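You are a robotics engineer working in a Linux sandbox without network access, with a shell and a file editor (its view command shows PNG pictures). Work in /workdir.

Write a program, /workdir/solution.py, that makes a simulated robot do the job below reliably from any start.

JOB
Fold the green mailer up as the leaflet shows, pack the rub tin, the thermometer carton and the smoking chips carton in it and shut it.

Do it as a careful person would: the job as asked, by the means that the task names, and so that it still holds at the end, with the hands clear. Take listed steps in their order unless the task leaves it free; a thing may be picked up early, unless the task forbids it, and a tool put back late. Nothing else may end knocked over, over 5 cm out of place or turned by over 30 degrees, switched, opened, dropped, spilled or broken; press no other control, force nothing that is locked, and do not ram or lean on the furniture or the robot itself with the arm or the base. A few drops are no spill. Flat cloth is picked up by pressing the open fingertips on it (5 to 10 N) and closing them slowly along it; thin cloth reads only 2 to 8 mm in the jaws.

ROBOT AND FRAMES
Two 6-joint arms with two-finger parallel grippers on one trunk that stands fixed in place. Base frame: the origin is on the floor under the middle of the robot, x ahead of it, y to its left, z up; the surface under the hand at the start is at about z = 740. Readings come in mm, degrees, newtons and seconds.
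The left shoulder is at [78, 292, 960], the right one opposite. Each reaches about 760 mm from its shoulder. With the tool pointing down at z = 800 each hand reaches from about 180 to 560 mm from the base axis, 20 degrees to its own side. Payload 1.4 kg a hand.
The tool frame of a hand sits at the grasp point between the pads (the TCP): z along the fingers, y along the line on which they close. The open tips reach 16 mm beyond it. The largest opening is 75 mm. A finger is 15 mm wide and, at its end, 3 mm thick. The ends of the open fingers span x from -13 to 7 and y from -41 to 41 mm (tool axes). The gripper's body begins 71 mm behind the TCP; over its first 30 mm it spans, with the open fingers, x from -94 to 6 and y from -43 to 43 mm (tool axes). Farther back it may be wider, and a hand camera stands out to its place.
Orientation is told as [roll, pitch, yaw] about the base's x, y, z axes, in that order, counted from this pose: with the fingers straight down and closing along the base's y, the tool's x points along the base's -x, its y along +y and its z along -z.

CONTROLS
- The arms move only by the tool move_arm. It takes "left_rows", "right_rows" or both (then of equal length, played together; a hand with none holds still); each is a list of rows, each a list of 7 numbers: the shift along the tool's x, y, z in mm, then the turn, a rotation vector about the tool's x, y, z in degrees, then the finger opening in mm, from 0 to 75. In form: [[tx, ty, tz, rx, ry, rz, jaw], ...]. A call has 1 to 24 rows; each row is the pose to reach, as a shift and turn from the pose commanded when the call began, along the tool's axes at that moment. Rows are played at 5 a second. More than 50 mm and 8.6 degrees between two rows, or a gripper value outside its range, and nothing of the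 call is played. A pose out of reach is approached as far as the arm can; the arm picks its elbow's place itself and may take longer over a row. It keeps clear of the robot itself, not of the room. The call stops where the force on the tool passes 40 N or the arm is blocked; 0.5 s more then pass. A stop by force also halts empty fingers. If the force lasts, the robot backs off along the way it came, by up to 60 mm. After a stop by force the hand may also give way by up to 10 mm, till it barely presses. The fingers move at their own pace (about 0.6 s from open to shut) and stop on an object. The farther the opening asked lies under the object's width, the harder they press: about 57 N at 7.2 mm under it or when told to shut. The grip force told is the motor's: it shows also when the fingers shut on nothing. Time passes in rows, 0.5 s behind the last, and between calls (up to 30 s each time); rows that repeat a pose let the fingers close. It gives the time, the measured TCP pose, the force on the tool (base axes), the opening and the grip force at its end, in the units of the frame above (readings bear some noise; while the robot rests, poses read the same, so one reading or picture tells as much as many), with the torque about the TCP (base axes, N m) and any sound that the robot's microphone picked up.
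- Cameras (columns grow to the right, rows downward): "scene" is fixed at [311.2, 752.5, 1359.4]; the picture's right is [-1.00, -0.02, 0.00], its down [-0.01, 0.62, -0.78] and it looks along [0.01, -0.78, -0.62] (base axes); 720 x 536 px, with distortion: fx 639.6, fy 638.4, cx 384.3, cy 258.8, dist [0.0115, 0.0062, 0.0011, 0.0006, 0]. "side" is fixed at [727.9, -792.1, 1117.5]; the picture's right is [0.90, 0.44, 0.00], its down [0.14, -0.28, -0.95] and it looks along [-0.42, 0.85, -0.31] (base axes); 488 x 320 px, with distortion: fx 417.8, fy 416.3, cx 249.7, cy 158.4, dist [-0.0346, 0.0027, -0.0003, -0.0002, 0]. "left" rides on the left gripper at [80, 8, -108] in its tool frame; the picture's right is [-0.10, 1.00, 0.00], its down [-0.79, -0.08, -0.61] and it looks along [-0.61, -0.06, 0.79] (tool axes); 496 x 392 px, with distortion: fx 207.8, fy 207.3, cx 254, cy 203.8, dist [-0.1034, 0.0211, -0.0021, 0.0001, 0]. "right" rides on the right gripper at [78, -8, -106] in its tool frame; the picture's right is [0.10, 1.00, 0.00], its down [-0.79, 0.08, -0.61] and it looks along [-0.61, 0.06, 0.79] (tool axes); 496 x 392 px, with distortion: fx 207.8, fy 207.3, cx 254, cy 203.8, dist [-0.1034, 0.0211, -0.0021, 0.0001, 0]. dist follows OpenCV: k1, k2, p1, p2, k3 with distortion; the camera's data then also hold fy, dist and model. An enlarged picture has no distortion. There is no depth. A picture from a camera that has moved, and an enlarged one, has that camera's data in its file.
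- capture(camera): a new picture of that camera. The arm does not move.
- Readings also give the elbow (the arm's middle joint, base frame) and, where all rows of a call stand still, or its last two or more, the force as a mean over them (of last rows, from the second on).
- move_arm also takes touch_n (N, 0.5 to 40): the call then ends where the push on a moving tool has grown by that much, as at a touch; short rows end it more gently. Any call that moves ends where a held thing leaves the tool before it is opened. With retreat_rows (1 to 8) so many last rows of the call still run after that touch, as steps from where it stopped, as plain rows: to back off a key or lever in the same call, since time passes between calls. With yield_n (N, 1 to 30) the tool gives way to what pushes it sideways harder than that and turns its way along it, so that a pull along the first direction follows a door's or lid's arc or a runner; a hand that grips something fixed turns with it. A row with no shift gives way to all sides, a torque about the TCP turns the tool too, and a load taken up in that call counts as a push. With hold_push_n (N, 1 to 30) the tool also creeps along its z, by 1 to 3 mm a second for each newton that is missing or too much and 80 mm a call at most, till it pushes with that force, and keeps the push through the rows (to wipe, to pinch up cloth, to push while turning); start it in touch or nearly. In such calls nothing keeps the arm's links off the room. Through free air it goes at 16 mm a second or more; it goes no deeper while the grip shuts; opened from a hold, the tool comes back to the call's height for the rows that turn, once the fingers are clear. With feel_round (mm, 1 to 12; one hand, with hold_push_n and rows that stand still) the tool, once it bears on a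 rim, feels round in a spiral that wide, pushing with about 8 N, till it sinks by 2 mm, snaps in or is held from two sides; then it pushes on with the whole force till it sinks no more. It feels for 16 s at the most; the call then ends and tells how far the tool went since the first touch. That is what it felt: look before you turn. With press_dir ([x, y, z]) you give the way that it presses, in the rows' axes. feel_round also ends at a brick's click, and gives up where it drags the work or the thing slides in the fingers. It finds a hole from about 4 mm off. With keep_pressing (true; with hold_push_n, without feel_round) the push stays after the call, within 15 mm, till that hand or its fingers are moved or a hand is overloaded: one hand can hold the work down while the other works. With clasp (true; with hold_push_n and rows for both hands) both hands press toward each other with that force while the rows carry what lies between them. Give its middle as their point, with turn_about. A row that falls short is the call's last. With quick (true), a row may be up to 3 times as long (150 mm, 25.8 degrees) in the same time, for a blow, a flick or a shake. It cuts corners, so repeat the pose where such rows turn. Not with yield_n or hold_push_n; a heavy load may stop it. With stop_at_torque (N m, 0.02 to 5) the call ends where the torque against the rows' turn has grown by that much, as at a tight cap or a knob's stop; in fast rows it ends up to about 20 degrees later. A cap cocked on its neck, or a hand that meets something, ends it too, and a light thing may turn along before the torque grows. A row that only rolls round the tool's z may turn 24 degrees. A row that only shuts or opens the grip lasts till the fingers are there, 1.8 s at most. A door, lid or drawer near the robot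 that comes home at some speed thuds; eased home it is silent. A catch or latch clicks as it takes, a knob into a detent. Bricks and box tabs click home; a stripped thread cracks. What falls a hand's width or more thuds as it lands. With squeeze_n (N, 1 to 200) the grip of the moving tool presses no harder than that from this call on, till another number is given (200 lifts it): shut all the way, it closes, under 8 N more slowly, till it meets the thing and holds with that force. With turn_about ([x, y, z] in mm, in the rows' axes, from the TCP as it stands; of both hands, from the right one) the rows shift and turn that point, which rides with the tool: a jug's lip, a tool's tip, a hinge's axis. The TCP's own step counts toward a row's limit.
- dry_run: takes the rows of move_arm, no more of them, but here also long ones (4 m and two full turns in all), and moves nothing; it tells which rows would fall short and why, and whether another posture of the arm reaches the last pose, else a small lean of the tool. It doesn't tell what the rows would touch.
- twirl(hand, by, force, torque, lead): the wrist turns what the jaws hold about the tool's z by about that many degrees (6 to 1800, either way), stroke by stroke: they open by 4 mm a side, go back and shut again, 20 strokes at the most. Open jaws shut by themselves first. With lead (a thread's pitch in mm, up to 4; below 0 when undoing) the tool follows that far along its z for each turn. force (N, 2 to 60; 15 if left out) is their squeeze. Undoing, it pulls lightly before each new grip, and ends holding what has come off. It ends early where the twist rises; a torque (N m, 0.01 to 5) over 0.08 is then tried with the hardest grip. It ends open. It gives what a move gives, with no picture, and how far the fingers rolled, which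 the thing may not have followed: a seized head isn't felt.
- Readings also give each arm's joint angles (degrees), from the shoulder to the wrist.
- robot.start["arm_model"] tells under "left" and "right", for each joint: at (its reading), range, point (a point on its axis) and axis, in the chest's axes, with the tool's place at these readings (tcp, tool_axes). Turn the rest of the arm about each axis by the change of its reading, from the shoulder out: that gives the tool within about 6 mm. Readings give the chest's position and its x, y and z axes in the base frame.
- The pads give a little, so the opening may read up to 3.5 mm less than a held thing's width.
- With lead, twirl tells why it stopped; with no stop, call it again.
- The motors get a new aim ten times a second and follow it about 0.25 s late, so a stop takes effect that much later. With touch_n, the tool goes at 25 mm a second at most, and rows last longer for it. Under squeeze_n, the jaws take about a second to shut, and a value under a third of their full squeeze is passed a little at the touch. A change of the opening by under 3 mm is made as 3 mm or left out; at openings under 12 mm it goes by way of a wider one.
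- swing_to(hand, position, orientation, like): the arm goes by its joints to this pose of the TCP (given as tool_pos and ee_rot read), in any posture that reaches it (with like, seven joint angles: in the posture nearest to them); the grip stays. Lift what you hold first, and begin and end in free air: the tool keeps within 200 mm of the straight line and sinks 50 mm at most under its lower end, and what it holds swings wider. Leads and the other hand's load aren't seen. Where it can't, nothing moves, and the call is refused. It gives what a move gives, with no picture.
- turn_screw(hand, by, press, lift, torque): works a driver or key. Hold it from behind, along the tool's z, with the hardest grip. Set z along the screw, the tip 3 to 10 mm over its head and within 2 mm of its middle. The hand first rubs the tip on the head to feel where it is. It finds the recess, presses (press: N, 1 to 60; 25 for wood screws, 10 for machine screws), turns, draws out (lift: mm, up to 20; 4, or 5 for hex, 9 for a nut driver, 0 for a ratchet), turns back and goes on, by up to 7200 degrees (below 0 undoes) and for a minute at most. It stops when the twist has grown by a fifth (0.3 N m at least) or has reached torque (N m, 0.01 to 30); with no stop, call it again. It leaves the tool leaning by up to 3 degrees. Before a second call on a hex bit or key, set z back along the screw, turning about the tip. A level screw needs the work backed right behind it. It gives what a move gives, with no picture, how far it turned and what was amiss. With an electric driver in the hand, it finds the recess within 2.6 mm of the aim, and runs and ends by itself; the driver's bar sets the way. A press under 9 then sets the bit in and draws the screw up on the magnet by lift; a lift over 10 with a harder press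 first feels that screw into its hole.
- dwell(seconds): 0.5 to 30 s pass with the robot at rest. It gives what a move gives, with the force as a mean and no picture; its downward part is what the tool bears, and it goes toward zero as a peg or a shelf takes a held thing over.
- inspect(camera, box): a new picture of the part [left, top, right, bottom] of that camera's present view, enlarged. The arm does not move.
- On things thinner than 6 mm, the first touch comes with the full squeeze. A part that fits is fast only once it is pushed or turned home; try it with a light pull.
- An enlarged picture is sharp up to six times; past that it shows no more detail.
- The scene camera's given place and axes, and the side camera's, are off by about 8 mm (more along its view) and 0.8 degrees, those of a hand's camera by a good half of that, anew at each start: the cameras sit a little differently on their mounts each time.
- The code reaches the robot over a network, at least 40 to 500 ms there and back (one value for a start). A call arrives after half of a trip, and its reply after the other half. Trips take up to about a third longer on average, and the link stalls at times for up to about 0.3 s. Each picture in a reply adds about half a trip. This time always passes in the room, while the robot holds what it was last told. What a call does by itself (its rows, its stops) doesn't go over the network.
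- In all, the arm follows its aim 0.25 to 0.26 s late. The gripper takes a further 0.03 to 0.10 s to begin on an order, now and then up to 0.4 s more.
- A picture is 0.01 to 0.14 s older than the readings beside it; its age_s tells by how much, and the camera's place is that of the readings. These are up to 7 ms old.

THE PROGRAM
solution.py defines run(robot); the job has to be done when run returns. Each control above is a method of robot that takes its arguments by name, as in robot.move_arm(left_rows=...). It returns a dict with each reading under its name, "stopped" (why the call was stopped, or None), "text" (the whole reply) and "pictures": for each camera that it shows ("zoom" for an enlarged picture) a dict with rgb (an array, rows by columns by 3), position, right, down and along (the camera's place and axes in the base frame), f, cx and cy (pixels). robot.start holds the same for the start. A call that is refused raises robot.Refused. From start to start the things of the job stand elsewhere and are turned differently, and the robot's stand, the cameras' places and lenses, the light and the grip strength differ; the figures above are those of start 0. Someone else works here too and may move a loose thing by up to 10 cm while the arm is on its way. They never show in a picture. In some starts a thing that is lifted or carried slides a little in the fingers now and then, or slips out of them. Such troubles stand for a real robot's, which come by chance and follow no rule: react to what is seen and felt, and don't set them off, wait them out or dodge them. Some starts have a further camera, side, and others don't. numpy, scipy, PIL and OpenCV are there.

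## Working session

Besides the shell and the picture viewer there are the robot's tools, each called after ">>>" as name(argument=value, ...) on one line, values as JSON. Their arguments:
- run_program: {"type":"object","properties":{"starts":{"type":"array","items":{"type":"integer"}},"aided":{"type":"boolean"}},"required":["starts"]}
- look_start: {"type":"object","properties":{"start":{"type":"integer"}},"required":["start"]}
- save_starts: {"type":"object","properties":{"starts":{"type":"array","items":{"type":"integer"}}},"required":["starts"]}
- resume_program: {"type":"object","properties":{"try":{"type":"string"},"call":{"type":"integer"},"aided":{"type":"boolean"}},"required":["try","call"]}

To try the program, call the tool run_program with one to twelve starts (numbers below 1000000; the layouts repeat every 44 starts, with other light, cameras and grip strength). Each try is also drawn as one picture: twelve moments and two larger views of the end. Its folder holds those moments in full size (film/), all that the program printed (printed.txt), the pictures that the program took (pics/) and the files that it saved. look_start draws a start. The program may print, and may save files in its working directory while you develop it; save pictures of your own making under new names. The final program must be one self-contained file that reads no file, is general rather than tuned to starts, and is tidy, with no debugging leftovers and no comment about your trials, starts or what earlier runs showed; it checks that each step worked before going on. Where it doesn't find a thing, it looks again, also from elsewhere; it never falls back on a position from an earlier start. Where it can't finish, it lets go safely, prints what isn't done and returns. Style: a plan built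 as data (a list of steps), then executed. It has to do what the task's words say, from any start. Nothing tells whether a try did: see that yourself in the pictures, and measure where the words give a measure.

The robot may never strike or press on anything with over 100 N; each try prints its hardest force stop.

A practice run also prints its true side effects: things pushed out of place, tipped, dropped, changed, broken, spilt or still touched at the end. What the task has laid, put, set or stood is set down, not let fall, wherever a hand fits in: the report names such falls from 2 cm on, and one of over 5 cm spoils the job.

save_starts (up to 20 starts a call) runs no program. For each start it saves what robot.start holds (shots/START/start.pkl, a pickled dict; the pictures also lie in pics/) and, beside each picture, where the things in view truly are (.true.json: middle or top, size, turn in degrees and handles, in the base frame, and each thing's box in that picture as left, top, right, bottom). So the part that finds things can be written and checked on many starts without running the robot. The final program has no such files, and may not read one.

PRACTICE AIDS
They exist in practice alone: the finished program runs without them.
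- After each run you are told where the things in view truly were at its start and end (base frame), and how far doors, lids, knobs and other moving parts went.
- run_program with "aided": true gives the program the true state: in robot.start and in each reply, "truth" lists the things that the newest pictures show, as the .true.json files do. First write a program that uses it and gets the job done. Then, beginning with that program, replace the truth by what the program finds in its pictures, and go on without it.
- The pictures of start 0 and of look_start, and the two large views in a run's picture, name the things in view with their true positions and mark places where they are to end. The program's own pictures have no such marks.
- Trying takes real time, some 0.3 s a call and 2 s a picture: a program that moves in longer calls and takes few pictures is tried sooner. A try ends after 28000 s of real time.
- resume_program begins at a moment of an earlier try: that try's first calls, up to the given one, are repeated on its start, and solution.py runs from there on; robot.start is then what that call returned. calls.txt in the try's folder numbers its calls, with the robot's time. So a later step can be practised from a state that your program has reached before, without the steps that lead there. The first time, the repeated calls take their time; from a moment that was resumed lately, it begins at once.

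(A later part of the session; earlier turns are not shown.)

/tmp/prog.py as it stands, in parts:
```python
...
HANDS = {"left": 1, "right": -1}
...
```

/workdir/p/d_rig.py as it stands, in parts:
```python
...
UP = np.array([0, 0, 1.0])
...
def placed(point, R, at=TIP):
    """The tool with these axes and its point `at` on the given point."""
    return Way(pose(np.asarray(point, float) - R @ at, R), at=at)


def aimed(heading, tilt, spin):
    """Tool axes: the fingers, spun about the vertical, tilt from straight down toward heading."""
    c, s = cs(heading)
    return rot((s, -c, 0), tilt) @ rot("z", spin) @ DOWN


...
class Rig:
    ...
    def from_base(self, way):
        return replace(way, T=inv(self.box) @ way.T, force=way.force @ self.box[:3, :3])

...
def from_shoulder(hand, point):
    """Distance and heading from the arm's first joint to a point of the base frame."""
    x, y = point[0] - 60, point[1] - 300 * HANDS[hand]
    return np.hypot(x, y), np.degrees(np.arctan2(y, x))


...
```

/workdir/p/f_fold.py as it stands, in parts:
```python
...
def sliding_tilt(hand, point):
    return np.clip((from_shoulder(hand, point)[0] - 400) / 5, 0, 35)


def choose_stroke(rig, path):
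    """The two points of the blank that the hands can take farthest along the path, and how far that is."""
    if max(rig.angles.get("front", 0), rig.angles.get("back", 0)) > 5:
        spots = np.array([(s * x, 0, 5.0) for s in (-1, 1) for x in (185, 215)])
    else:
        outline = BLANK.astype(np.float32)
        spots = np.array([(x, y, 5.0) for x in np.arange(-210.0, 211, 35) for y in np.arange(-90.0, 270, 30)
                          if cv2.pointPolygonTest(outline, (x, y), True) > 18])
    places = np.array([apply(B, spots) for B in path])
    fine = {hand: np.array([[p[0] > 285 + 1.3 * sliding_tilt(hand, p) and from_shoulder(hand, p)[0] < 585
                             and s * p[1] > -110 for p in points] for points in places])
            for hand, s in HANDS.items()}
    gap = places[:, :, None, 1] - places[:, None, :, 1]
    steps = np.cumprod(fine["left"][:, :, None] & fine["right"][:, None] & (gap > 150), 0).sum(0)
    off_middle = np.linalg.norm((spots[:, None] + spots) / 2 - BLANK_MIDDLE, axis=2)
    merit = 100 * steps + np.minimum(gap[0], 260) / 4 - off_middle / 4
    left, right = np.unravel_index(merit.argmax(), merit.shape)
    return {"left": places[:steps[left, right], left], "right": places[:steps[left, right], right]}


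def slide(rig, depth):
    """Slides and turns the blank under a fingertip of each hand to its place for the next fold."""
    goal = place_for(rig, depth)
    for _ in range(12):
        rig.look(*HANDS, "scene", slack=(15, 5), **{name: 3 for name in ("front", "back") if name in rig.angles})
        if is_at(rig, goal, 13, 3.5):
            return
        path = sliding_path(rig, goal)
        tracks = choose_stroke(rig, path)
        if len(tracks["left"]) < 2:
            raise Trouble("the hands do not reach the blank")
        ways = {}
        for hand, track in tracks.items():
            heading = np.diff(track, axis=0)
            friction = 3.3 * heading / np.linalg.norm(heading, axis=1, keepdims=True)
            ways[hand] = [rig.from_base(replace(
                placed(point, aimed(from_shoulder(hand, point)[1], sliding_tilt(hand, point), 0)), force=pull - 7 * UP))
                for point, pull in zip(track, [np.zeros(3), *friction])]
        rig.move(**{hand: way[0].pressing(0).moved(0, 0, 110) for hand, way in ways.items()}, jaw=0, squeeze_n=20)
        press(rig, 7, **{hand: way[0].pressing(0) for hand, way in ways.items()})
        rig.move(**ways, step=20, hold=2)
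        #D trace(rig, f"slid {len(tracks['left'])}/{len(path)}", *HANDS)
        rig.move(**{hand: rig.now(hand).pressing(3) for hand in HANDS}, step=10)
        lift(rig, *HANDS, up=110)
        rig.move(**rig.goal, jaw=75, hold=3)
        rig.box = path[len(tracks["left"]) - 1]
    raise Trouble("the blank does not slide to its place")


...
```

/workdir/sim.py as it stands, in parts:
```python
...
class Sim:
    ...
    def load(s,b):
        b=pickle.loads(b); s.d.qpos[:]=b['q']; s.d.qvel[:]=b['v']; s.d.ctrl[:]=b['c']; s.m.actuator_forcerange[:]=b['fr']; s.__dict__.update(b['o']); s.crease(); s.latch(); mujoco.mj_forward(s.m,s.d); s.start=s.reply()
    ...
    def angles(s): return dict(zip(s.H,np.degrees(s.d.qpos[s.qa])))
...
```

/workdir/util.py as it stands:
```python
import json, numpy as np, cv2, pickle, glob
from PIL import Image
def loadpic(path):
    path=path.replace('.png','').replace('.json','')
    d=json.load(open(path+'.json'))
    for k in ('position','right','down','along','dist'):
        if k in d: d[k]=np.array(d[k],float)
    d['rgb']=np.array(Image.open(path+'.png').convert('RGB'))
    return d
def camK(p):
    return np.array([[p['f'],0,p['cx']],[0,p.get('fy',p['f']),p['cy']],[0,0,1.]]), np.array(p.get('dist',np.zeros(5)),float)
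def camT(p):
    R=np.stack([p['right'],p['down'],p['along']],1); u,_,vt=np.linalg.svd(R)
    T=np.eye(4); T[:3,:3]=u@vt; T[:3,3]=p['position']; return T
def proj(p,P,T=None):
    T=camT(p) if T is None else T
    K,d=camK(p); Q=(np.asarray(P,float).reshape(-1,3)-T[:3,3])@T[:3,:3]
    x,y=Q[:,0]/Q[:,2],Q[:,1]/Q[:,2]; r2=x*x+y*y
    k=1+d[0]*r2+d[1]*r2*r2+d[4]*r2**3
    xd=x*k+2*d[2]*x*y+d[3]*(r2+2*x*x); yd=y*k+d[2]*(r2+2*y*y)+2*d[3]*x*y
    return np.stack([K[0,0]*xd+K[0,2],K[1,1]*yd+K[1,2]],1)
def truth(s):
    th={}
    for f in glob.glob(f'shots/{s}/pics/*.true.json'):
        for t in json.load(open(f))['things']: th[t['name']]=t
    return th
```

```bash
cd /workdir && cat p/g_lid.py loc2.py build.py lg.sh
```

```text
# ---------------------------------------------------------------- the lid

ACROSS_FLAP = np.array([[0, 0, -1.0], [-1, 0, 0], [0, 1, 0]])  # fingers in a panel's plane, from its right


def on_flap(angles, flap, x, y, slant, back_off=0.0):
    """The fingers on both faces of a flap, reaching in from the right at a slant."""
    F = frames(angles)[flap]
    R = F[:3, :3] @ rot("z", slant) @ ACROSS_FLAP
    return placed(apply(F, [x, y, 1.5]) - back_off * R[:, 2], R)


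def look_at_lid(rig, guesses=({},), **free):
    park(rig, *HANDS)
    rig.look(*HANDS, *rig.fixed, guesses=guesses, slack=(12, 4), **{"back": 2, "lid": 4, "tuck": 4, **free})


def bend_tuck(rig):
    """Gives the lid's front flap a first bend. Bent more, it would no longer hold the lid shut."""
    look_at_lid(rig, ({}, {"tuck": 36}), tuck=8)
    if rig.angles["tuck"] > 24:
        return
    centre_box(rig)
    angles = dict(rig.angles)

    def at(tuck, newtons=0.0, back_off=0.0):
        bent = {**angles, "tuck": tuck, "lid": angles["lid"] + np.interp(tuck, [0, 60], [0, -2])}
        return replace(on_flap(bent, "tuck", 48, 262.2, 45, back_off), force=newtons * np.array([0, 0.35, -1]))

    start = angles["tuck"]
    rig.as_right("left", [at(start, back_off=70), at(start)], jaw=40, hold=1)
    rig.as_right("left", at(start), jaw=0, squeeze_n=25, hold=3)
    rig.as_right("left", [at(a, np.interp(a, [0, 15], [2, 5])) for a in np.linspace(start, 82, 12)], hold=1)
    #D trace(rig, "bent", "left")
    rig.as_right("left", [at(a, np.interp(a, [42, 82], [0, 5])) for a in np.linspace(82, 42, 7)])
    rig.as_right("left", at(42), jaw=40, hold=2)
    rig.as_right("left", at(42, back_off=65))
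    rig.angles["tuck"] = 38
    look_at_lid(rig, ({}, {"tuck": 10}), tuck=8)
    if rig.angles["tuck"] < 24:
        raise Trouble("the lid's flap did not take the bend")


WINGS = [f"{hand}_wing" for hand in HANDS]


def astride_wing(angles, wing, push=0.0, gap=0.0):
    """One finger on the wing's outer face; the other comes up behind the lid as the wing folds over."""
    point, normal = on_panel({**angles, "right_wing": wing}, "right_wing", 125, 168)
    point = point - (1.5 + gap) * normal
    lid = frames(angles)["lid"]
    height = apply(inv(lid), point)[2]
    jaw = np.clip(height + np.interp(wing, [90, 120, 170], [12, 3, -2]), 7, 58) if wing >= 90 else 56
    R = lid[:3, :3] @ rot("x", -90) @ aimed(180, 78, 180)
    way = placed(point, R, np.array([0.5, -np.sign(R[1, 1]) * (jaw / 2 + 1.6), 17]))
    return replace(way, force=np.array([-push, 0, -0.3 * push]), jaw=jaw)


def start_wings(rig):
    """Bends both of the lid's wings forward at once, so that the box stays where it is."""
    look_at_lid(rig, ({}, dict.fromkeys(WINGS, 45)), **dict.fromkeys(WINGS, 8))
    if min(rig.angles[wing] for wing in WINGS) > 28:
        return
    centre_box(rig)
    angles = dict(rig.angles)

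    def at(share, back_off=0.0):
        """Each hand, this share of the way from its wing's present angle to 94 degrees."""
        return {hand: for_hand(hand, on_flap({**angles, "right_wing": angles[wing] * (1 - share) + 94 * share},
                                             "right_wing", 122, 176, 20, back_off))
                for hand, wing in zip(HANDS, WINGS)}

    def through(shares, newtons):
        rig.move(**{hand: [at(share)[hand].pressing(newtons) for share in shares] for hand in HANDS}, hold=1)

    rig.move(**at(0, 60), jaw=40)
    rig.move(**at(0), hold=1)
    rig.move(**at(0), jaw=0, squeeze_n=20, hold=3)
    through(np.linspace(0, 1, 14), 1)
    #D trace(rig, "bent", *HANDS)
    through(np.linspace(1, 0.5, 7), 0)
    rig.move(**at(0.5), jaw=30, hold=2)
    rig.move(**at(0.5, 50))
    rig.angles.update(dict.fromkeys(WINGS, 45))
    look_at_lid(rig, ({}, *({wing: 0} for wing in WINGS)), **dict.fromkeys(WINGS, 8))
    if min(rig.angles[wing] for wing in WINGS) < 28:
        raise Trouble("a wing did not take the bend")


def finish_wings(rig):
    """Squeezes both wings over onto the lid; they spring back to a right angle."""
    for seconds in (3, 15, 30, None):
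        look_at_lid(rig, ({}, dict.fromkeys(WINGS, 45), dict.fromkeys(WINGS, 85)), **dict.fromkeys(WINGS, 8))
        start = min(rig.angles[wing] for wing in WINGS)
        if start > 82:
            return
        if seconds is None:
            raise Trouble("the wings do not stay in")
        centre_box(rig)
        rig.both(astride_wing(rig.angles, start).moved(45, 0, 14), hold=3)
        rig.look(*HANDS, lid=4, **dict.fromkeys(WINGS, 6))
        angles = dict(rig.angles)
        rig.both(astride_wing(angles, start, gap=6), squeeze_n=15, hold=1)
        for first, last in ((start, 90), (90, 130), (130, 165)):
            rig.both([astride_wing(angles, a, np.interp(a, [46, 90, 130, 150, 170], [0, 2.8, 3.5, 3, 0]))
                      for a in np.linspace(first, last, 6)], step=10, hold=2)
        rig.wait(seconds)
        #D trace(rig, "wings", *HANDS)
        rig.both([astride_wing(angles, a) for a in np.linspace(160, 90, 6)]
                 + [astride_wing(angles, 90).moved(70, 0, 21)], step=15)
        rig.angles.update(dict.fromkeys(WINGS, 88))


def on_tuck(angles, lid, tuck, lean, jaw):
    """The front finger on the flap's outer face, with the rear finger behind the lid."""
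    point = on_panel({**angles, "lid": lid, "tuck": tuck}, "tuck", 0, 269.2)[0]
    R = leaning(-35, lean, 180)
    side = -np.sign(R[1, 1]) * (jaw / 2 + np.interp(lid + tuck, [70, 130], [2, 0]))
    return placed(point, R, np.array([5, side, 17.5])).opened(jaw)


def over_corner(angles, lid, depth, jaw):
    """The rear finger flat on the lid, this far from the flap's crease; the front finger holds the flap in."""
    point = on_panel({**angles, "lid": lid}, "lid", 0, 222.2 - depth)[0]
    R = leaning(-35, lid, 180)
    return placed(point, R, np.array([5, np.sign(R[1, 1]) * (jaw / 2 + 0.3), 17.5])).opened(jaw)


def on_lid(angles, lid):
    """A fingertip of the left hand on the lid."""
    point = on_panel({**angles, "lid": lid}, "lid", -48, 192.2)[0]
    return placed(point + 2.5 * UP, leaning(25, 10, 0), TIP + 1.5 * UP)


def take_lid(rig):
    """Wedges the lid's corner between the right fingers, the flap bent in. Gives the depth of the grip."""
    angles = dict(rig.angles)
    lid, tuck = angles["lid"], angles["tuck"]
    near = on_tuck(angles, lid, tuck - 12, 16, 72)
    rig.go("right", [near.moved(110, 0, 35), near.moved(0, 3, 25), near], squeeze_n=15, hold=1)
    # stage: lid, flap, the hand's lean, push, its direction, opening
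    keys = [(0, lid, tuck, 16, 0, -30, 72), (1, lid + 4, tuck + 15, 14, 2, -22, 72),
            (2, lid + 6, max(80, tuck + 20), 10, 3, -4, 68), (3, lid + 6, 104, 6, 3, 2, 60)]
    ways = []
    for stage in np.linspace(0, 3, 10):
        lid_now, tuck_now, lean, push, direction, jaw = keyed(stage, keys)
        c, s = cs(direction)
        ways.append(replace(on_tuck(angles, lid_now, tuck_now, lean, jaw), force=push * np.array([0, s, -c])))
    rig.go("right", ways, step=10, hold=2)
    #D trace(rig, "push", "right")
    depth = 16.5
    rig.go("right", over_corner(angles, lid + 7, depth - 4, 52).pressing(3), step=5)
    for _ in range(4):
        way = over_corner(angles, lid + 7, depth, 45).pressing(3)
        rig.go("right", way, step=4, hold=2)
        _, y, z = apply(rig.now("right").T, way.at)
        lack = 22.5 - (99.7 - np.hypot(y - 51.5, z - 72.5))
        if abs(lack) < 1.5:
            break
        depth += np.clip(lack, -6, 6)
    rig.go("right", over_corner(angles, lid + 7, depth, 41).pressing(3), hold=2)
    #D trace(rig, f"wedge {depth:.0f}", "right")
    rig.angles.update(lid=lid + 7, tuck=120)
    return depth


def shut_lid(rig):
    """Turns the lid down with its flap held in, and presses it home with the other hand."""
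    look_at_lid(rig, tuck=8, **dict.fromkeys(WINGS, 5))
    centre_box(rig)
    depth = take_lid(rig)
    rig.look("left", *rig.fixed, lid=5, tuck=8)
    for first, last in ((rig.angles["lid"], 33), (33, 55)):
        rig.go("right", [over_corner(rig.angles, a, depth, 41).pressing(np.interp(a, [10, 25], [3, 4]))
                         for a in np.linspace(first, last, 6)], step=8, hold=2)
        #D trace(rig, f"turn {last}", "right")
    rig.angles["lid"] = 60
    rig.look("left", *rig.fixed, slack=(10, 3), lid=6, tuck=8)
    angles, lid = dict(rig.angles), rig.angles["lid"]
    rig.go("left", [on_lid(angles, lid).moved(0, 0, 45), on_lid(angles, lid).moved(0, 0, 6)], jaw=0, hold=1)
    rig.go("left", on_lid(angles, max(lid, 61)).pressing(4), step=4, hold=2)
    #D trace(rig, "second", "left")
    off = -2 * frames(angles)["lid"][:3, 2]
    rig.go("right", [over_corner(angles, lid, d, jaw).moved(*off) for d, jaw in ((14, 44), (4, 46), (-12, 46))],
           step=8, hold=1)
    #D trace(rig, "let go", "left")
    rig.go("right", over_corner(angles, lid, -12, 50).moved(60, -30, 50))
    park(rig, "right")
    for angle, newtons in ((75, 4), (86, 5), (90, 10)):
        rig.go("left", on_lid(angles, angle).pressing(newtons), step=6, hold=1)
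    #D trace(rig, "pressed", "left")
    rig.wait(25)
    lift(rig, "left", up=90)
    rig.angles.update(lid=90, tuck=90)
    look_at_lid(rig, ({}, {"lid": 75}, {"lid": 55, "tuck": 70}), lid=8)
    if rig.angles["lid"] < 85:
        raise Trouble("the lid does not stay shut")


# local replica run of the real program: loc2.py "x=430,y=0,yaw=-90,free=800,fw=..."|SNAP first last [seed=N] [key=val sim params] ; snapshots loc/sK.pkl
import sys,time,re,glob; from sim import *
import sim as simmod
def setup(start,seed=None,quiet=False,extra=None,**P):
    os.chdir('/workdir/loc'); G={'__name__':'__main__'}
    src=re.sub(r'(?m)^( *)#D ?',r'\1',''.join(open(f).read() for f in sorted(glob.glob('/workdir/p/[a-h]_*.py'))))+open('/workdir/p/z_dev.py').read()+(open('/workdir/'+extra).read() if extra else '')
    open('/tmp/prog.py','w').write(src); exec(compile(src,'/tmp/prog.py','exec'),G); Rig,SHORT=G['Rig'],G['SHORT']; rig=Rig.__new__(Rig); sim=Sim(**P); rng=np.random.default_rng(seed); noise=seed is not None
    if '=' in start:
        A=eval('dict('+start+')'); B=G['on_table'](A.pop('x',430),A.pop('y',0),A.pop('yaw',-90)); free=A.pop('free',800); items=A.pop('items',{})
        cmd={h:G['placed']([330,230*SG[h],990],G['aimed'](0,0,0)).T for h in SG}; jaw={h:75. for h in SG}; sim.place(B,A,cmd,jaw,{n:v for n,v in zip(ITEMS,items)}); sim.run(1.); sim.touched()
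        rig.__dict__.update(sag={h:np.zeros(6) for h in SG},drift={h:np.zeros(3) for h in SG},fixed={'scene':0},command=dict(cmd),jaw=jaw,goal={},box=B,angles={n:np.ravel(A[s])[0] for n,s in SHORT.items() if s in A},things={},packed=[],free_to=free,clicks=0)
        for n,v in zip(ITEMS,items): rig.things[n]=G['on_table'](*v)
    else:
        st,b=pickle.load(open(f'/workdir/loc/{start}.pkl','rb')); sim.load(b); rig.__dict__.update(st); rig.goal={h:G['Way'](**w) for h,w in st['goal'].items()}
    sim.start=rig.reply=sim.reply(); rig.robot=G['Spy'](sim); sim.lines=[]
    MUTE=r'[LR](tip|mid).\|(fw|base|.iw|.ow|l|tf|bw|.[fb]e|.lw|.wt|rub|thermometer|smoking)$|[fb]e\|.(ow|wt|iw)|base\||thermometer\|sm|smoking\|[rt]|rub\|smok|[bf]w\|.[iow][wt]|.[io]w\|.[ilow][wt]|^l\|.lw|fw\|tf'
    def log(*a):
        l=re.sub(r'\[ +','[',re.sub(r'(?<=\S)  +',' ',' '.join(map(str,a)))); c=sim.touched(MUTE); l+=(' <'+c+'>' if c else ''); sim.lines.append(l)
        if not quiet and (not l.startswith('  look') or c): print(l[:220])
    def look(s,*cams,pivot=None,slack=None,guesses=None,**free):
        B=sim.body('base'); s.box=G['on_table'](*(B[:2,3]+noise*rng.normal(size=2)*1.2),np.degrees(np.arctan2(B[1,0],B[0,0]))+noise*rng.normal()*.5); A=sim.angles()
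        s.angles={**s.angles,**{n:A[SHORT[n]]+noise*rng.normal()*1.5 for n in free}}; s.reply=sim.reply()
    def begin(rig,step):
        k=G['PLAN'].index(step); st={n:v for n,v in rig.__dict__.items() if n not in('robot','reply','goal')}; st['goal']={h:dict(w.__dict__) for h,w in rig.goal.items()}
        if seed is None: pickle.dump((st,sim.dump()),open(f'/workdir/loc/s{k}.pkl','wb'))
        log(f'## {k} {step.name} t={sim.d.time:.0f}',G['tell']())
    def item(n): T=sim.body(n); return T@pose([0,0,-8],np.eye(3))
    def overlook(rig,names): G['raise_hands'](rig,*SG); rig.things.update({n:item(n) for n in names})
    G.update(log=log,begin=begin,sim=sim,overlook=overlook,look_at_thing=lambda rig,hand,n,floor=740: item(n)); Rig.look=look
    return sim,G,rig
def play(sim,G,rig,first,last):
    for step in G['PLAN'][first:last+1]:
        step.tries=1
        if G['carry_out'](rig,step) is not None: return False
    if last+1<len(G['PLAN']): G['begin'](rig,G['PLAN'][last+1])
    G['log']('END',G['tell'](every=True)); return True
if __name__=='__main__':
    sim,G,rig=setup(sys.argv[1],**{a.split('=')[0]:eval(a.split('=',1)[1]) for a in sys.argv[4:]}); t=time.time()
    play(sim,G,rig,int(sys.argv[2]),int(sys.argv[3])); print('real',round(time.time()-t),'sim',round(sim.d.time))
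    if sim.film: sim.sheet()
#!/usr/bin/env python3
# build.py final | dev [until=N] [from=RUNDIR:STEP] [extra.py]   (prints the call number to resume from)
import sys,re,glob,base64,py_compile
a=sys.argv[1:]; s=''.join(open(f).read() for f in sorted(glob.glob('/workdir/p/[a-h]_*.py')))
if a[0]=='final': s=re.sub(r'(?m)^ *#D.*\n','',s)
else:
    s=re.sub(r'(?m)^( *)#D ?',r'\1',s)+open('/workdir/p/z_dev.py').read()
    for x in a[1:]:
        if x.startswith('until='): s+=f'UNTIL={x[6:]}\n'
        elif x.startswith('from='):
            d,k=x[5:].split(':'); d=glob.glob(f'/workdir/runs/{d}')[0]; s+=f"STATE={base64.b64encode(open(f'{d}/step{k}.pkl','rb').read())!r}\n"
            t=float(re.search(rf'(?m)^## {k} .* t=([\d.]+)',open(d+'/log.txt').read())[1])
            print('resume',d.split('/')[-1],'call',[l.split()[0] for l in open(d+'/calls.txt') if len(l.split())>1 and re.match(r'[\d.]+$',l.split()[1]) and abs(float(l.split()[1])-t)<.051])
        else: s+=open(x).read()
open('/workdir/solution.py','w').write(s); py_compile.compile('/workdir/solution.py',doraise=True); print(len(s.split('\n')),'lines')
#!/bin/bash
# lg.sh [run number or -] [start or -] [grep -E pattern] [width]
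cd /workdir; n=$1; [ -z "$n" -o "$n" = - ] && n=$(ls runs | tail -1 | cut -d_ -f1); s=$2; [ -z "$s" -o "$s" = - ] && s='*'
for d in runs/${n}_start$s; do echo "== $d"; grep -E "${3:-.}" $d/log.txt | cut -c1-${4:-190}; done
```

```bash
cd /workdir && cat p/c_vision.py
```

```text
# ---------------------------------------------------------------- pictures

def sample(image, pixels):
    return ndimage.map_coordinates(image, [pixels[..., 1], pixels[..., 0]], order=1, mode="nearest")


def told_pose(picture):
    """The camera's pose as the picture's data give it."""
    u, _, vt = np.linalg.svd(np.stack([picture[k] for k in ("right", "down", "along")], 1))
    return pose(picture["position"], u @ vt)


class View:
    """A picture with the camera's pose T. A fit may move T by slack (mm, degrees about pivot)."""

    def __init__(self, picture, T, slack, pivot, from_hand):
        self.rgb, self.T, self.slack, self.pivot, self.from_hand = picture["rgb"], T, slack, pivot, from_hand
        self.focal = np.array([picture["f"], picture.get("fy", picture["f"])], float)
        self.centre = np.array([picture["cx"], picture["cy"]], float)
        self.distortion = np.array(picture.get("dist", np.zeros(5)), float)
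        self.smooth = cv2.GaussianBlur(self.rgb.astype(np.float32), (0, 0), 0.7)
        self.excess = self.smooth @ np.float32([-0.75, 1, -0.25])
        self.green = np.clip((self.excess / (self.smooth.mean(2) + 20) - 0.1) / 0.2, 0, 1)
        self.slope = np.gradient(cv2.GaussianBlur(self.green, (0, 0), 1.2))[::-1]
        light = self.smooth.max(2)
        self.dark = np.float32((light < 0.5 * np.percentile(light, 75)) & (self.green < 0.5))

    def project(self, points, T=None):
        local = apply(inv(self.T if T is None else T), points)
        x, y = (local[..., i] / np.maximum(local[..., 2], 1) for i in (0, 1))
        r2 = np.minimum(x * x + y * y, 4)
        k1, k2, p1, p2, k3 = self.distortion
        gain = 1 + r2 * (k1 + r2 * (k2 + r2 * k3))
        bent = np.stack([x * gain + 2 * p1 * x * y + p2 * (r2 + 2 * x * x),
                         y * gain + 2 * p2 * x * y + p1 * (r2 + 2 * y * y)], -1)
        return bent * self.focal + self.centre

    def rays(self, pixels):
        """In the camera's frame, with unit depth."""
        bent = (np.reshape(pixels, (-1, 1, 2)) - self.centre) / self.focal
        flat = cv2.undistortPointsIter(bent, np.eye(3), self.distortion, None, None, (3, 30, 1e-9))
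        return np.c_[flat[:, 0], np.ones(len(flat))]

    def cast(self, rays, height, T=None):
        """Where rays meet the level plane at this height."""
        T = self.T if T is None else T
        way = rays @ T[:3, :3].T
        return T[:3, 3] + way * ((height - T[2, 3]) / np.minimum(way[:, 2], -1e-3))[:, None]

    def within(self, pixels, border=3):
        return (pixels > border).all(-1) & (pixels < np.array(self.green.shape[::-1]) - 1 - border).all(-1)

    def edge_offset(self, pixels, normals):
        """How far along each normal the green ends, to a fraction of a pixel, and its contrast."""
        profile = sample(self.excess, pixels[:, None] + np.arange(-3, 3.1, 0.5)[:, None] * normals[:, None])
        inside, outside = profile[:, :2].mean(1), profile[:, -2:].mean(1)
        share = (profile - outside[:, None]) / np.maximum(inside - outside, 1)[:, None]
        return 0.5 * np.clip(share, 0, 1).sum(1) - 3.25, inside - outside

    def nearest_edge(self, pixels, normals, reach):
        """Distance along each normal to the nearest edge of green that runs the same way."""
        steps = np.arange(-reach, reach + 0.1)
        path = pixels[:, None] + steps[:, None] * normals[:, None]
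        gx, gy, green = (sample(image, path) for image in (*self.slope, self.green))
        fall = -(gx * normals[:, :1] + gy * normals[:, 1:])
        clear = (fall > np.maximum(0.07, 0.85 * np.hypot(gx, gy))) & self.within(path, 2)
        edge = (green[:, :-1] >= 0.5) & (green[:, 1:] < 0.5) & clear[:, 1:]
        coarse = steps[np.where(edge, np.abs(steps[:-1] + 0.5), 1e3).argmin(1)] + 0.5
        fine, contrast = self.edge_offset(pixels + coarse[:, None] * normals, normals)
        return coarse + fine, edge.any(1) & (contrast > 3)


def carried_by(name):
    return [] if name is None else [name] + carried_by(PANELS[name].parent)


_rims = [along_outline(np.array(panel.outline, float), 3.0) for panel in PANELS.values()]
RIM_POINTS, RIM_NORMALS = (np.vstack(part) for part in zip(*_rims))
RIM_PANELS = np.concatenate([[name] * len(rim[0]) for name, rim in zip(PANELS, _rims)])
MOVED_BY = {hinge: np.array([hinge in carried_by(name) for name in RIM_PANELS]) for hinge in PANELS}


def meets_card(eye, points, folded):
    """Whether the rays from the eye through the points meet a panel."""
    met = np.zeros(len(points), bool)
    for name, F in folded.items():
        start, way = apply(inv(F), eye), (points - eye) @ F[:3, :3]
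        depth = (3.0 * (start[2] > 1.5) - start[2]) / np.where(np.abs(way[:, 2]) < 1e-6, 1e-6, way[:, 2])
        corners = np.array(PANELS[name].outline, float)
        sides = np.roll(corners, -1, 0) - corners
        offset = (start[:2] + way[:, :2] * depth[:, None])[:, None] - corners
        met |= (depth > 0) & (sides[:, 0] * offset[..., 1] - sides[:, 1] * offset[..., 0] >= 0).all(1)
    return met


def silhouette(view, T, folded):
    """The rim points that outline the mailer for a camera at T in the box's frame.

    Gives their numbers, places, pixels, outward normals in the picture and weights.
    """
    F = np.array([folded[name] for name in RIM_PANELS])
    R, eye = F[:, :3, :3], T[:3, 3]
    above = ((eye - F[:, :3, 3]) * R[:, :, 2]).sum(1) - 1.5
    points = np.einsum("nij,nj->ni", R, np.c_[RIM_POINTS, 3.0 * (above > 0)]) + F[:, :3, 3]
    normals = np.einsum("nij,nj->ni", R[:, :, :2], RIM_NORMALS)
    tangents = np.cross(R[:, :, 2], normals)
    aside = np.cross(tangents, points - eye)
    aside *= (np.sign((aside * normals).sum(1)) / (np.linalg.norm(aside, axis=1) + 1e-9))[:, None]
    local, pixels = apply(inv(T), points), view.project(points, T)
    distance = np.linalg.norm(local, axis=1)
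    index = np.flatnonzero((local[:, 2] > np.maximum(15, np.hypot(*local.T[:2]) / 1.7))
                           & view.within(pixels) & (np.abs(above) > 0.1 * distance))
    for beyond in (1.5, 4):
        step = aside[index] * (beyond * distance[index] / view.focal[0])[:, None]
        index = index[~meets_card(eye, points[index] + step, folded)]
    points, pixels = points[index], pixels[index]
    run = view.project(points + tangents[index], T) - pixels
    scale = np.linalg.norm(run, axis=1) + 1e-9
    out = np.c_[run[:, 1], -run[:, 0]] / scale[:, None]
    out *= np.sign((out * (view.project(points + aside[index], T) - pixels)).sum(1))[:, None]
    return index, points, pixels, out, np.clip(scale, 0.2, 1.5)


@dataclass
class Fit:
    box: np.ndarray
    angles: dict
    camera_moves: list
    matched: int  # rim points that lie on an edge of green
    missed: int  # rim points that do not, though a hand's camera has them in plain view

    @property
    def score(self):
        return self.matched - self.missed

    @property
    def sound(self):
        return self.matched > 80 and self.matched > 1.5 * self.missed


def fit_mailer(views, box, angles, free, slack):
    """Fits the mailer's place, the creases in free (name: spread) and the cameras' small errors."""
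    first_camera = 3 + len(free)
    spread = np.r_[slack[0], slack[0], slack[1], list(free.values()),
                   [s for view in views for s in np.repeat(view.slack, 3)]]
    x = np.zeros(len(spread))

    def unpack():
        now = {**angles, **{name: angles.get(name, 0) + x[3 + i] for i, name in enumerate(free)}}
        moves = [twist(move) for move in x[first_camera:].reshape(-1, 6)]
        moves = [shifted(turned(D[:3, :3], view.pivot), D[:3, 3]) for D, view in zip(moves, views)]
        return box @ twist([x[0], x[1], 0, 0, 0, x[2]]), now, moves

    for scale in np.repeat([20, 12, 6, 3, 1.5, 0.8], 3):
        B, now, moves = unpack()
        folded = frames(now)
        normal, slope, matched, missed = np.diag(spread ** -2.0), -x / spread ** 2, 0, 0
        for i, (view, move) in enumerate(zip(views, moves)):
            T = inv(B) @ move @ view.T
            index, points, pixels, out, weight = silhouette(view, T, folded)
            if len(index) < 5:
                continue
            error, found = view.nearest_edge(pixels, out, int(2.5 * scale + 2))
            matched += (found & (np.abs(error) < 1.3)).sum()
            if view.from_hand:
                hidden = sample(view.dark, pixels - 3 * out) + sample(view.dark, pixels + 3 * out) > 0
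                missed += (~hidden & ~(found & (np.abs(error) < 3))).sum()
            gain = np.stack([((view.project(points + 0.1 * e, T) - pixels) * out).sum(1) / 0.1
                             for e in np.eye(3)], 1)
            J = np.zeros((len(index), len(x)))
            J[:, :2], J[:, 2] = gain[:, :2], np.radians(np.cross(points, gain)[:, 2])
            for column, name in enumerate(free, 3):
                panel = PANELS[name]
                F = folded[panel.parent]
                axis = F[:3, :3] @ [panel.outward[1], -panel.outward[0], 0]
                lever = points - apply(F, np.r_[panel.hinge, 1.5])
                J[:, column] = MOVED_BY[name][index] * np.radians(np.cross(lever, gain) @ axis)
            gain = gain @ B[:3, :3].T
            column = first_camera + 6 * i
            J[:, column:column + 6] = -np.c_[gain, np.radians(np.cross(apply(B, points) - view.pivot, gain))]
            weight = found * weight / (1 + (error / scale) ** 2) ** 2 / max(scale, 1.6) ** 2
            normal += J.T @ (J * weight[:, None])
            slope += J.T @ (weight * error)
        x += np.linalg.solve(normal, slope)
    return Fit(*unpack(), int(matched), int(missed))


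def search_mailer(views, box, angles, reach, turn):
    """The place within reach and turn of box at which the mailer best fills the green in the views."""
    folded = frames(angles)
    shifts = np.arange(-reach, reach + 1, 20.0)
    shifts = np.array([(x, y, 0) for x in shifts for y in shifts])
    yaws = np.arange(-turn, turn + 1, 10.0)
    scores = np.zeros((len(yaws), len(shifts)))
    every = slice(None, None, 13)
    flat_inside, flat_outside = (np.c_[RIM_POINTS + d * RIM_NORMALS, np.full(len(RIM_POINTS), 1.5)][every]
                                 for d in (-14, 14))
    F = np.array([folded[name] for name in RIM_PANELS[every]])
    inside, outside = (np.einsum("nij,nj->ni", F[:, :3, :3], points) + F[:, :3, 3]
                       for points in (flat_inside, flat_outside))
    for view in views:
        bare = outside[~meets_card(apply(inv(box), view.T[:3, 3]), outside, folded)]
        for i, yaw in enumerate(yaws):
            for points, sign in ((inside, 1), (bare, -1)):
                pixels = view.project(apply(box, points @ rot("z", yaw).T) + shifts[:, None])
                scores[i] += sign * (sample(view.green, pixels) * view.within(pixels)).sum(1)
    i, j = np.unravel_index(scores.argmax(), scores.shape)
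    return shifted(box @ pose([0, 0, 0], rot("z", yaws[i])), shifts[j])


BLANK_POINTS, BLANK_NORMALS = along_outline(BLANK, 1.0)


def locate_camera(view, T):
    """The camera's pose in the flat blank's frame, from the guess T; None if too little is seen."""
    mask = (view.green > 0.5).astype(np.uint8)
    outlines = [c[:, 0] for c in cv2.findContours(mask, cv2.RETR_EXTERNAL, cv2.CHAIN_APPROX_NONE)[0]
                if cv2.contourArea(c) > 1500]
    if not outlines:
        return None
    pixels = np.vstack(outlines).astype(float)
    pixels = pixels[view.within(pixels)]
    slope = np.gradient(cv2.GaussianBlur(mask.astype(np.float32), (0, 0), 2))[::-1]
    out = -np.stack([sample(s, pixels) for s in slope], 1)
    out /= np.linalg.norm(out, axis=1, keepdims=True) + 1e-9
    offset, contrast = view.edge_offset(pixels, out)
    light = view.smooth.mean(2)
    keep = (sample(light, pixels + 5 * out) > 0.62 * sample(light, pixels - 4 * out)) & (contrast > 6)
    if keep.sum() < 300:
        return None
    pixels, out = (pixels + offset[:, None] * out)[keep], out[keep]
    rays = [view.rays(p) for p in (pixels, pixels + out, pixels + np.c_[-out[:, 1], out[:, 0]])]
    for scale in np.repeat([40, 20, 8, 3, 1.2, 0.7], 4):
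        points, beyond, ahead = (view.cast(r, 3, T)[:, :2] for r in rays)
        normals = (ahead - points)[:, ::-1] * [1, -1]
        normals /= np.linalg.norm(normals, axis=1, keepdims=True) + 1e-9
        grain = ((beyond - points) * normals).sum(1)
        normals, grain = normals * np.sign(grain)[:, None], np.maximum(np.abs(grain), 1e-3)
        nearest = cKDTree(np.c_[BLANK_POINTS, BLANK_NORMALS * scale]).query(np.c_[points, normals * scale])[1]
        target, across = BLANK_POINTS[nearest], BLANK_NORMALS[nearest]
        use = ((np.linalg.norm(points - T[:2, 3], axis=1) < 650) & ((normals * across).sum(1) > 0.6)
               & (np.linalg.norm(points - target, axis=1) < 3 * scale * np.maximum(grain, 1) + 1))

        def errors(x):
            moved = view.cast(rays[0][use], 3, T @ twist(x))[:, :2]
            return ((moved - target[use]) * across[use]).sum(1) / grain[use]

        error = errors(np.zeros(6))
        J = np.stack([(errors(1e-3 * e) - error) / 1e-3 for e in np.eye(6)], 1)
        weight = 1 / (1 + (error / scale) ** 2)
        damping = np.diag([1, 1, 1, 9, 9, 9]) * 0.02 * scale ** 2
        T = T @ twist(-np.linalg.solve(J.T @ (J * weight[:, None]) + damping, J.T @ (weight * error)))
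    return T if (np.abs(error) < 1).sum() > 300 else None


def fingertip_pixels(expected, brightness):
    """The ends of the dark fingers near the expected pixels."""
    tips = []
    for corner in expected.astype(int) - 25:
        window = brightness[corner[1]:corner[1] + 65, corner[0]:corner[0] + 51]
        window = cv2.resize(window, None, fx=4, fy=4, interpolation=cv2.INTER_CUBIC)
        labels = ndimage.label(window < (np.percentile(window[-60:], 10) + np.median(window[:60])) / 2)[0]
        rows, columns = np.nonzero(labels == np.bincount(labels[-1], labels[-1] > 0).argmax())
        tips.append(corner - 0.5 + np.array([columns[rows < rows.min() + 6].mean() + 0.5, rows.min()]) / 4)
    return np.array(tips)


def blobs_of(view, thing):
    """Outlines of the patches of the thing's colour, for bold and for pale colour."""
    brightness = view.smooth.mean(2)
    grey = (np.ptp(view.smooth, axis=2) < 0.3 * brightness) & (brightness > np.median(brightness))
    cast = np.median(view.smooth[grey], 0) if grey.sum() > 500 else np.ones(3)
    balanced = view.smooth * np.float32(cast.mean() / cast)
    hue, _, value = cv2.split(cv2.cvtColor(balanced, cv2.COLOR_RGB2HSV))
    colour = np.ptp(balanced, axis=2) / (value + 10) * (np.abs(wrapped(hue - thing.hue)) < thing.hue_spread)
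    for level in (0.55, 0.38, 0.24, 0.14):
        mask = cv2.morphologyEx((colour > level).astype(np.uint8), cv2.MORPH_CLOSE, np.ones((5, 5)))
        mask = cv2.morphologyEx(mask, cv2.MORPH_OPEN, np.ones((3, 3)))
        for outline in cv2.findContours(mask, cv2.RETR_EXTERNAL, cv2.CHAIN_APPROX_SIMPLE)[0]:
            if cv2.contourArea(outline) > 120:
                yield cv2.convexHull(outline)[:, 0].astype(float), cv2.contourArea(outline)


COMPASS = np.array([cs(a) for a in range(0, 360, 10)]).T


def outline_errors(view, hull, corners):
    """By how many pixels a patch falls short of a body's corners, all the way round."""
    local = apply(inv(view.T), corners)
    body = local[:, :2] / np.maximum(local[:, 2:], 1)
    return ((body @ COMPASS).max(0) - (view.rays(hull)[:, :2] @ COMPASS).max(0)) * view.focal[0] - 0.5


def find_thing(view, thing, floor=TABLE):
    """The thing lying level at this height: (how far off it may be, its pose), or None."""
    found = []
    length, width, height = thing.size
    for hull, area in blobs_of(view, thing):
        top = view.cast(view.rays(hull), floor + height / 2)
        (x, y), sides, yaw = cv2.minAreaRect(top[:, :2].astype(np.float32))
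        if not (0.75 < max(sides) / length < 1.45 and 0.6 < min(sides) / width < 2 and 100 < x < 760
                and abs(y) < 620 and area > 0.6 * cv2.contourArea(hull.astype(np.float32))):
            continue

        def place(p):
            return pose([p[0], p[1], floor], rot("z", p[2]))

        fit = least_squares(lambda p: outline_errors(view, hull, apply(place(p), thing.corners())),
                            [x, y, yaw + 90 * (sides[0] < sides[1])], loss="soft_l1")
        grain = np.linalg.norm(top.mean(0) - view.T[:3, 3]) / view.focal[0]
        misfit = np.sqrt(np.mean(fit.fun ** 2)) * grain
        if misfit < 3 + grain:
            found.append((misfit + grain, place(fit.x)))
    return min(found, key=lambda f: f[0], default=None)


def leaflet_distance(view, box):
    """The x of the nearest green picture of the leaflet, as if it lay on the table; None if unseen."""
    rows, columns = np.nonzero(cv2.erode((view.green > 0.3).astype(np.uint8), np.ones((3, 3))))
    if not len(rows):
        return None
    points = view.cast(view.rays(np.c_[columns, rows]), TABLE)
    local = apply(inv(box), points)[:, :2]
    distance, nearest = cKDTree(BLANK_POINTS).query(local)
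    off_blank = (distance > 30) & (((local - BLANK_POINTS[nearest]) * BLANK_NORMALS[nearest]).sum(1) > 0)
    ahead = points[off_blank & (points[:, 0] > 500) & (points[:, 0] < 1000) & (np.abs(points[:, 1]) < 420), 0]
    return np.sort(ahead)[5] if len(ahead) > 100 else None
```

```bash
cd /workdir && grep -n "def \|^class \|^ITEMS" sim.py | cut -c1-200; grep -n "mid\|plate\|tip" sim.py | cut -c1-330 | head -14; cat penv.py | cut -c1-220; python3 -c "
import json;d=json.load(open('shots/2/'+[f for f in __import__('os').listdir('shots/2') if 'true' in f][0])) if any('true' in f for f in __import__('os').listdir('shots/2')) else None;print(str(d)[:300])"; ls shots/2 shots/2/pics; grep -n "def " util.py
```

```text
8:def quat(R): q=Rot.from_matrix(R).as_quat(); return np.r_[q[3],q[:3]]
10:def kind(n): return n if n in CL else n[1:]
11:def xml(P):
13:    def mesh(n,V): A.append(f'<mesh name="{n}" vertex="{S(np.array(V)/1000)}"/>')
14:    def panel(n,o):
50:class Refused(Exception): pass
51:class Sim:
53:    def __init__(s,off=None,**P):
59:    def crease(s):
63:    def place(s,B,ang={},cmd=None,jaw=None,items={}):
73:    def dump(s): return pickle.dumps(dict(q=s.d.qpos.copy(),v=s.d.qvel.copy(),c=s.d.ctrl.copy(),fr=s.m.actuator_forcerange.copy(),o={k:getattr(s,k) for k in('set','mx','cmd','jaw','aimjaw','lock','
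74:    def load(s,b):
76:    def body(s,n): b=s.d.body(n); return pose(b.xpos*1000,b.xmat.reshape(3,3))
77:    def angles(s): return dict(zip(s.H,np.degrees(s.d.qpos[s.qa])))
78:    def q(s,h): return np.degrees(s.d.qpos[s.aq[h]])+Q0
79:    def force(s,h):
82:    def truth(s):
85:    def reply(s,stopped=None,text=''):
91:    def latch(s):
99:    def contacts(s):
107:    def touched(s,mute='^$'): c=' '.join(f'{k}:{v:.0f}' if v>=1 else f'{k}:.{v*10:.0f}' for k,v in s.con.items() if not re.search(mute,k)); s.con={}; return c
108:    def run(s,dur,qs=None,js=None,limit=55,calm=True):
118:    def move_arm(s,left_rows=None,right_rows=None,squeeze_n=None,**kw):
135:    def dwell(s,seconds): s.run(seconds); return s.reply()
136:    def capture(s,camera): return s.reply()
137:    def cast(s,C,V,group=None):
141:    def view(s,az=-60,el=25,w=300,h=240,fov=420,at=(0,0,60),tag=''):
147:    def sheet(s,name='/workdir/v/sim.png',cols=4):
40:        s+=f'<geom name="{c}plate" type="box" pos="-.0445 0 -.0715" size=".0505 .042 .0115" {dark}/><geom name="{c}wrist" type="capsule" fromto="-.044 0 -.11 -.044 0 -.175" size=".032" {dark}/>'
44:            s+=''.join(f'<geom name="{c}{["tip","mid","root"][i]}{"-+"[sg>0]}" type="mesh" mesh="f{sg}{i}" {dark} priority="2" condim="4" friction="{P["muf"]} .003 .0001"/>' for i in range(3))+'</body>'
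import glob,re,json,time,pickle,sys
def source(dev=True,files=None):
    s=''.join(open(f).read() for f in sorted(glob.glob('/workdir/p/[a-h]_*.py')))
    return re.sub(r'(?m)^(\s*)#D ?',r'\1',s) if dev else re.sub(r'(?m)^ *#D.*\n','',s)
exec(compile(source(False),'prog','exec'))
np.set_printoptions(precision=1,suppress=True,linewidth=200)
from util import loadpic,truth
None
shots/2:
pics
start.pkl

shots/2/pics:
000_left.json
000_left.png
000_left.true.json
000_right.json
000_right.png
000_right.true.json
000_scene.json
000_scene.png
000_scene.true.json
000_side.json
000_side.png
000_side.true.json
3:def loadpic(path):
10:def camK(p):
12:def camT(p):
15:def proj(p,P,T=None):
22:def truth(s):
```

```bash
cd /workdir && python3 - <<'E'
import re
s=open('p/f_fold.py').read()
s=s.replace('''def choose_stroke(rig, path):
    """The two points of the blank that the hands can take farthest along the path, and how far that is."""
    if max(rig.angles.get("front", 0), rig.angles.get("back", 0)) > 5:
        spots = np.array([(s * x, 0, 5.0) for s in (-1, 1) for x in (185, 215)])
''','''def sliding_axes(rig, hand, point):
    """The hand leans off the walls once they stand, and else as its reach needs."""
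    if walls_begun(rig):
        return aimed(-90 * HANDS[hand], 30, -90 * HANDS[hand])
    return aimed(from_shoulder(hand, point)[1], sliding_tilt(hand, point), 0)


def walls_begun(rig):
    return max(rig.angles.get("front", 0), rig.angles.get("back", 0)) > 5


def choose_stroke(rig, path):
    """The two points of the blank that the hands can take farthest along the path, and how far that is."""
    if walls_begun(rig):
        spots = np.array([(-210, 0, 5.0), (210, 0, 5.0)])
''')
s=s.replace('''            ways[hand] = [rig.from_base(replace(
                placed(point, aimed(from_shoulder(hand, point)[1], sliding_tilt(hand, point), 0)), force=pull - 7 * UP))
                for point, pull in zip(track, [np.zeros(3), *friction])]
''','''            ways[hand] = [rig.from_base(replace(placed(point, sliding_axes(rig, hand, point)), force=pull - 7 * UP))
                          for point, pull in zip(track, [np.zeros(3), *friction])]
''')
open('p/f_fold.py','w').write(s)
E
sed -n 11,13p sim.py | cut -c1-400; sed -n 30,48p sim.py | cut -c1-420; sed -n 108,117p sim.py | cut -c1-260; sed -n 22,30p util.py
time python3 loc2.py s8 8 17
```

```text
def xml(P):
    A=[]; act=[]; eq=[]; ex=[]
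    def mesh(n,V): A.append(f'<mesh name="{n}" vertex="{S(np.array(V)/1000)}"/>')
    for h in SG:
        pts,axs=chain(h); o=np.zeros(3); s=''; tcp=np.array([281,300*SG[h],1043.7]); c=h[0].upper(); col='rgba=".8 .8 .8 1" mass="0"'; bit=2 if h=='left' else 4; ct=f'contype="{bit}" conaffinity="{7-bit}"'
        for i in range(6):
            s+=f'<body name="{h}{i}" pos="{S((pts[i]-o)/1000)}" gravcomp="1"><inertial pos="0 0 0" mass="{[.3,.3,.6,.4,.2,.2][i]}" diaginertia="1e-3 1e-3 1e-3"/><joint name="{h}{i}" axis="{S(axs[i])}" armature="{.05 if i<3 else .005}" damping="{KP[i]*.08}" frictionloss="{P["fric"]*[.3,.4,.4,.06,.05,.05][i]}" solimpfriction=".99 .99 .001" solreffriction=".004 1"/>'; o=pts[i]
            if i==1: s+=f'<geom name="{c}upper" type="capsule" fromto="0 0 0 0 0 .264" size=".035" {col} {ct}/>'
            if i==2: s+=f'<geom name="{c}forearm" type="capsule" fromto="0.05 0 .06 .245 0 .06" size=".036" {col} {ct}/>'
            if i==3: s+=f'<geom name="{c}link4" type="capsule" fromto="0 0 0 0 0 -.06" size=".036" {col} {ct}/>'
            act.append(f'<position name="{h}{i}" joint="{h}{i}" kp="{KP[i]}"/>')
        dark=f'rgba=".12 .12 .12 1" mass="0" {ct}'
        s+=f'<body name="{h}tool" pos="{S((tcp-o)/1000)}" quat="{S(quat(R0))}" gravcomp="1"><inertial pos="-.04 0 -.09" mass=".4" diaginertia="1e-3 1e-3 1e-3"/>'
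        s+=f'<geom name="{c}plate" type="box" pos="-.0445 0 -.0715" size=".0505 .042 .0115" {dark}/><geom name="{c}wrist" type="capsule" fromto="-.044 0 -.11 -.044 0 -.175" size=".032" {dark}/>'
        s+=f'<geom name="{c}stick" type="capsule" fromto="-.02 0 -.125 .08 0 -.125" size=".006" {dark}/><geom name="{c}cam" type="box" pos=".089 {.008*SG[h]} -.119" size=".011 .011 .011" {dark} group="3"/>'
        for sg in (-1,1):
            s+=f'<body name="{h}f{sg}" gravcomp="1"><inertial pos="0 0 0" mass=".08" diaginertia="5e-5 5e-5 5e-5"/><joint name="{h}f{sg}" type="slide" axis="0 {sg} 0" range="0 .0375" damping="30" armature=".3" solreflimit=".004 1"/>'
            s+=''.join(f'<geom name="{c}{["tip","mid","root"][i]}{"-+"[sg>0]}" type="mesh" mesh="f{sg}{i}" {dark} priority="2" condim="4" friction="{P["muf"]} .003 .0001"/>' for i in range(3))+'</body>'
        W+=s+'</body>'*7
        eq.append(f'<joint joint1="{h}f-1" joint2="{h}f1" solref=".004 1" solimp=".99 .99 .001"/>'); act.append(f'<position name="{h}jaw" joint="{h}f1" kp="32000" forcerange="-114 114"/>')
    for i,(n,(sz,c)) in enumerate(ITEMS.items()): W+=f'<body name="{n}" pos="{1.5+.3*i} 0 .748"><freejoint name="{n}"/><geom name="{n.split()[0]}" type="box" size="{S(np.array(sz)/2000)}" mass=".05" rgba="{S(c)} 1" friction=".5"/></body>'
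    return f'''<mujoco><option timestep=".002" integrator="implicitfast" cone="elliptic" impratio="50" noslip_iterations="2" tolerance="1e-7"/><default><geom solref=".004 1" solimp=".96 .99 .001"/></default><asset>{''.join(A)}</asset><worldbody>
    def run(s,dur,qs=None,js=None,limit=55,calm=True):
        for k in range(int(round(dur/.02))):
            t=(k+1)*.02
            for h in SG:
                if qs and h in qs:
                    ts=np.arange(len(qs[h]))*.2; s.d.ctrl[s.ac[h]]=np.radians([np.interp(t-.17,ts,qs[h][:,i]) for i in range(6)]); s.aimjaw[h]=js[h][min(len(ts)-1,int(np.ceil(max(0,t-.2)/.2)))]
                s.jaw[h]+=np.clip(s.aimjaw[h]-s.jaw[h],-2.5,2.5); s.d.actuator(h+'jaw').ctrl=s.jaw[h]/2000
            for _ in range(2): mujoco.mj_step(s.m,s.d,5); s.crease()
            if k%3==0: s.contacts(); s.latch()
            if k%10==0 and qs and any(np.linalg.norm(s.force(h)[:3])>limit for h in qs) and max(s.con.values(),default=0)>40: return 'force'
def truth(s):
    th={}
    for f in glob.glob(f'shots/{s}/pics/*.true.json'):
        for t in json.load(open(f))['things']: th[t['name']]=t
    return th
## 8 slide the blank to the working place t=0 {x=374 yaw=-91 fw=12 bw=96 rbe=-8 lbe=-8}
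  slid 5/5 l -212,56,6 e -1,2,1 F 0,-5,8 w-0 r 210,59,6 e 1,1,1 F 0,-5,8 w-0 {x=430 fw=14 bw=92}
## 9 stand the front wall up t=12 {}
  bear 21 3 r 1,15,4 e 6,2,-24 F -5,1,9 w-0 {x=437 fw=175 bw=89 rfe=-27 lfe=-27}
## 10 fold the right ears in t=55 {fw=97 rfe=-9 lfe=-9}
  ear r 74,70,36 e 21,27,12 F 6,-1,4 w0 {y=23 yaw=-83 fw=91 bw=63 rbe=71}
  ear r 51,-33,23 e -3,9,3 F 1,3,0 w-0 {x=430 y=20 yaw=-88 bw=92 rfe=132 rbe=35}
  ear r 61,51,25 e 8,9,2 F 3,-2,2 w0 {y=25 bw=67 rfe=88 rbe=160} <Rroot+|rfe:1 Rroot-|rfe:1>
  ear r 53,-42,24 e 0,1,4 F 2,2,2 w-0 {x=432 y=30 fw=89 bw=83 rfe=165 rbe=88} <Rroot-|rfe:5 Rroot+|rfe:5>
## 11 fold the left ears in t=138 {x=434 y=32 rfe=91}
  ear l -64,55,26 e -11,12,3 F -4,-2,3 w-0 {x=431 y=-0 yaw=-91 bw=67 lbe=157} <Lplate|llw:2>
  ear l -64,-45,20 e -11,-2,0 F -6,1,3 w-0 {bw=88 lfe=164 lbe=87} <Lroot+|lfe:2>
## 12 roll the right side over t=187 {lfe=90} <Lroot+|lfe:1>
  tipped r 266,-1,11 e 1,-1,-1 F 1,0,0 w0 {x=435 y=4 yaw=-87 tilt=8 lfe=87 low=8}
  roll 4 r 84,-5,128 e -5,-5,2 F 1,1,1 w40 {y=2 tilt=0 rbe=90 row=90 rwt=6 riw=5 low=0}
  roll 7 r 49,-7,50 e 5,-7,-4 F 2,-2,4 w49 {rwt=91 riw=31} <Lroot+|llw:.2>
   >> sound: click r <Lroot+|llw:.3>
  roll 10 r 86,-4,27 e 0,-4,7 F 2,-4,10 w15 {riw=91}
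  squeezed r 87,-7,25 e 1,-7,6 F 2,-4,14 w15 {x=432} <Lroot+|llw:.3>
## 13 roll the left side over t=238 {x=429 yaw=-89 rwt=89 riw=89 lfe=90} <Lroot+|llw:.5>
  tipped l -266,-1,11 e -1,-1,-1 F -1,0,0 w0 {y=-0 tilt=9}
  roll 4 l -84,-2,129 e 4,-2,2 F -1,1,1 w40 {tilt=0 lbe=90 low=90 lwt=6 liw=5}
  roll 7 l -56,45,90 e -13,45,36 F -11,-3,13 w49 {x=439 y=-7 yaw=-95 bw=85 l=-2 low=82 lwt=58 liw=9} <Lroot-|tf:20>
  roll 10 l -90,50,66 e -4,50,47 F -7,-2,17 w13 {x=437 yaw=-94 l=-4 lbe=83 low=52 lwt=100} <Lroot-|tf:15>
  squeezed l -97,44,60 e -12,44,41 F -6,-1,20 w-0 {x=435 y=-5 yaw=-91 l=-6 lbe=81 low=42 liw=15} <Lroot-|tf:12 Lplate|tf:6 Lroot-|l:6>
  TROUBLE the left side did not lock {x=427 yaw=-89 bw=88 l=-0 lbe=87 lwt=52 liw=2} <Lroot-|l:8 Lplate|tf:2 Lroot-|tf:10>
real 48 sim 291
real	0m49.152s
user	0m48.820s
sys	0m0.149s
```

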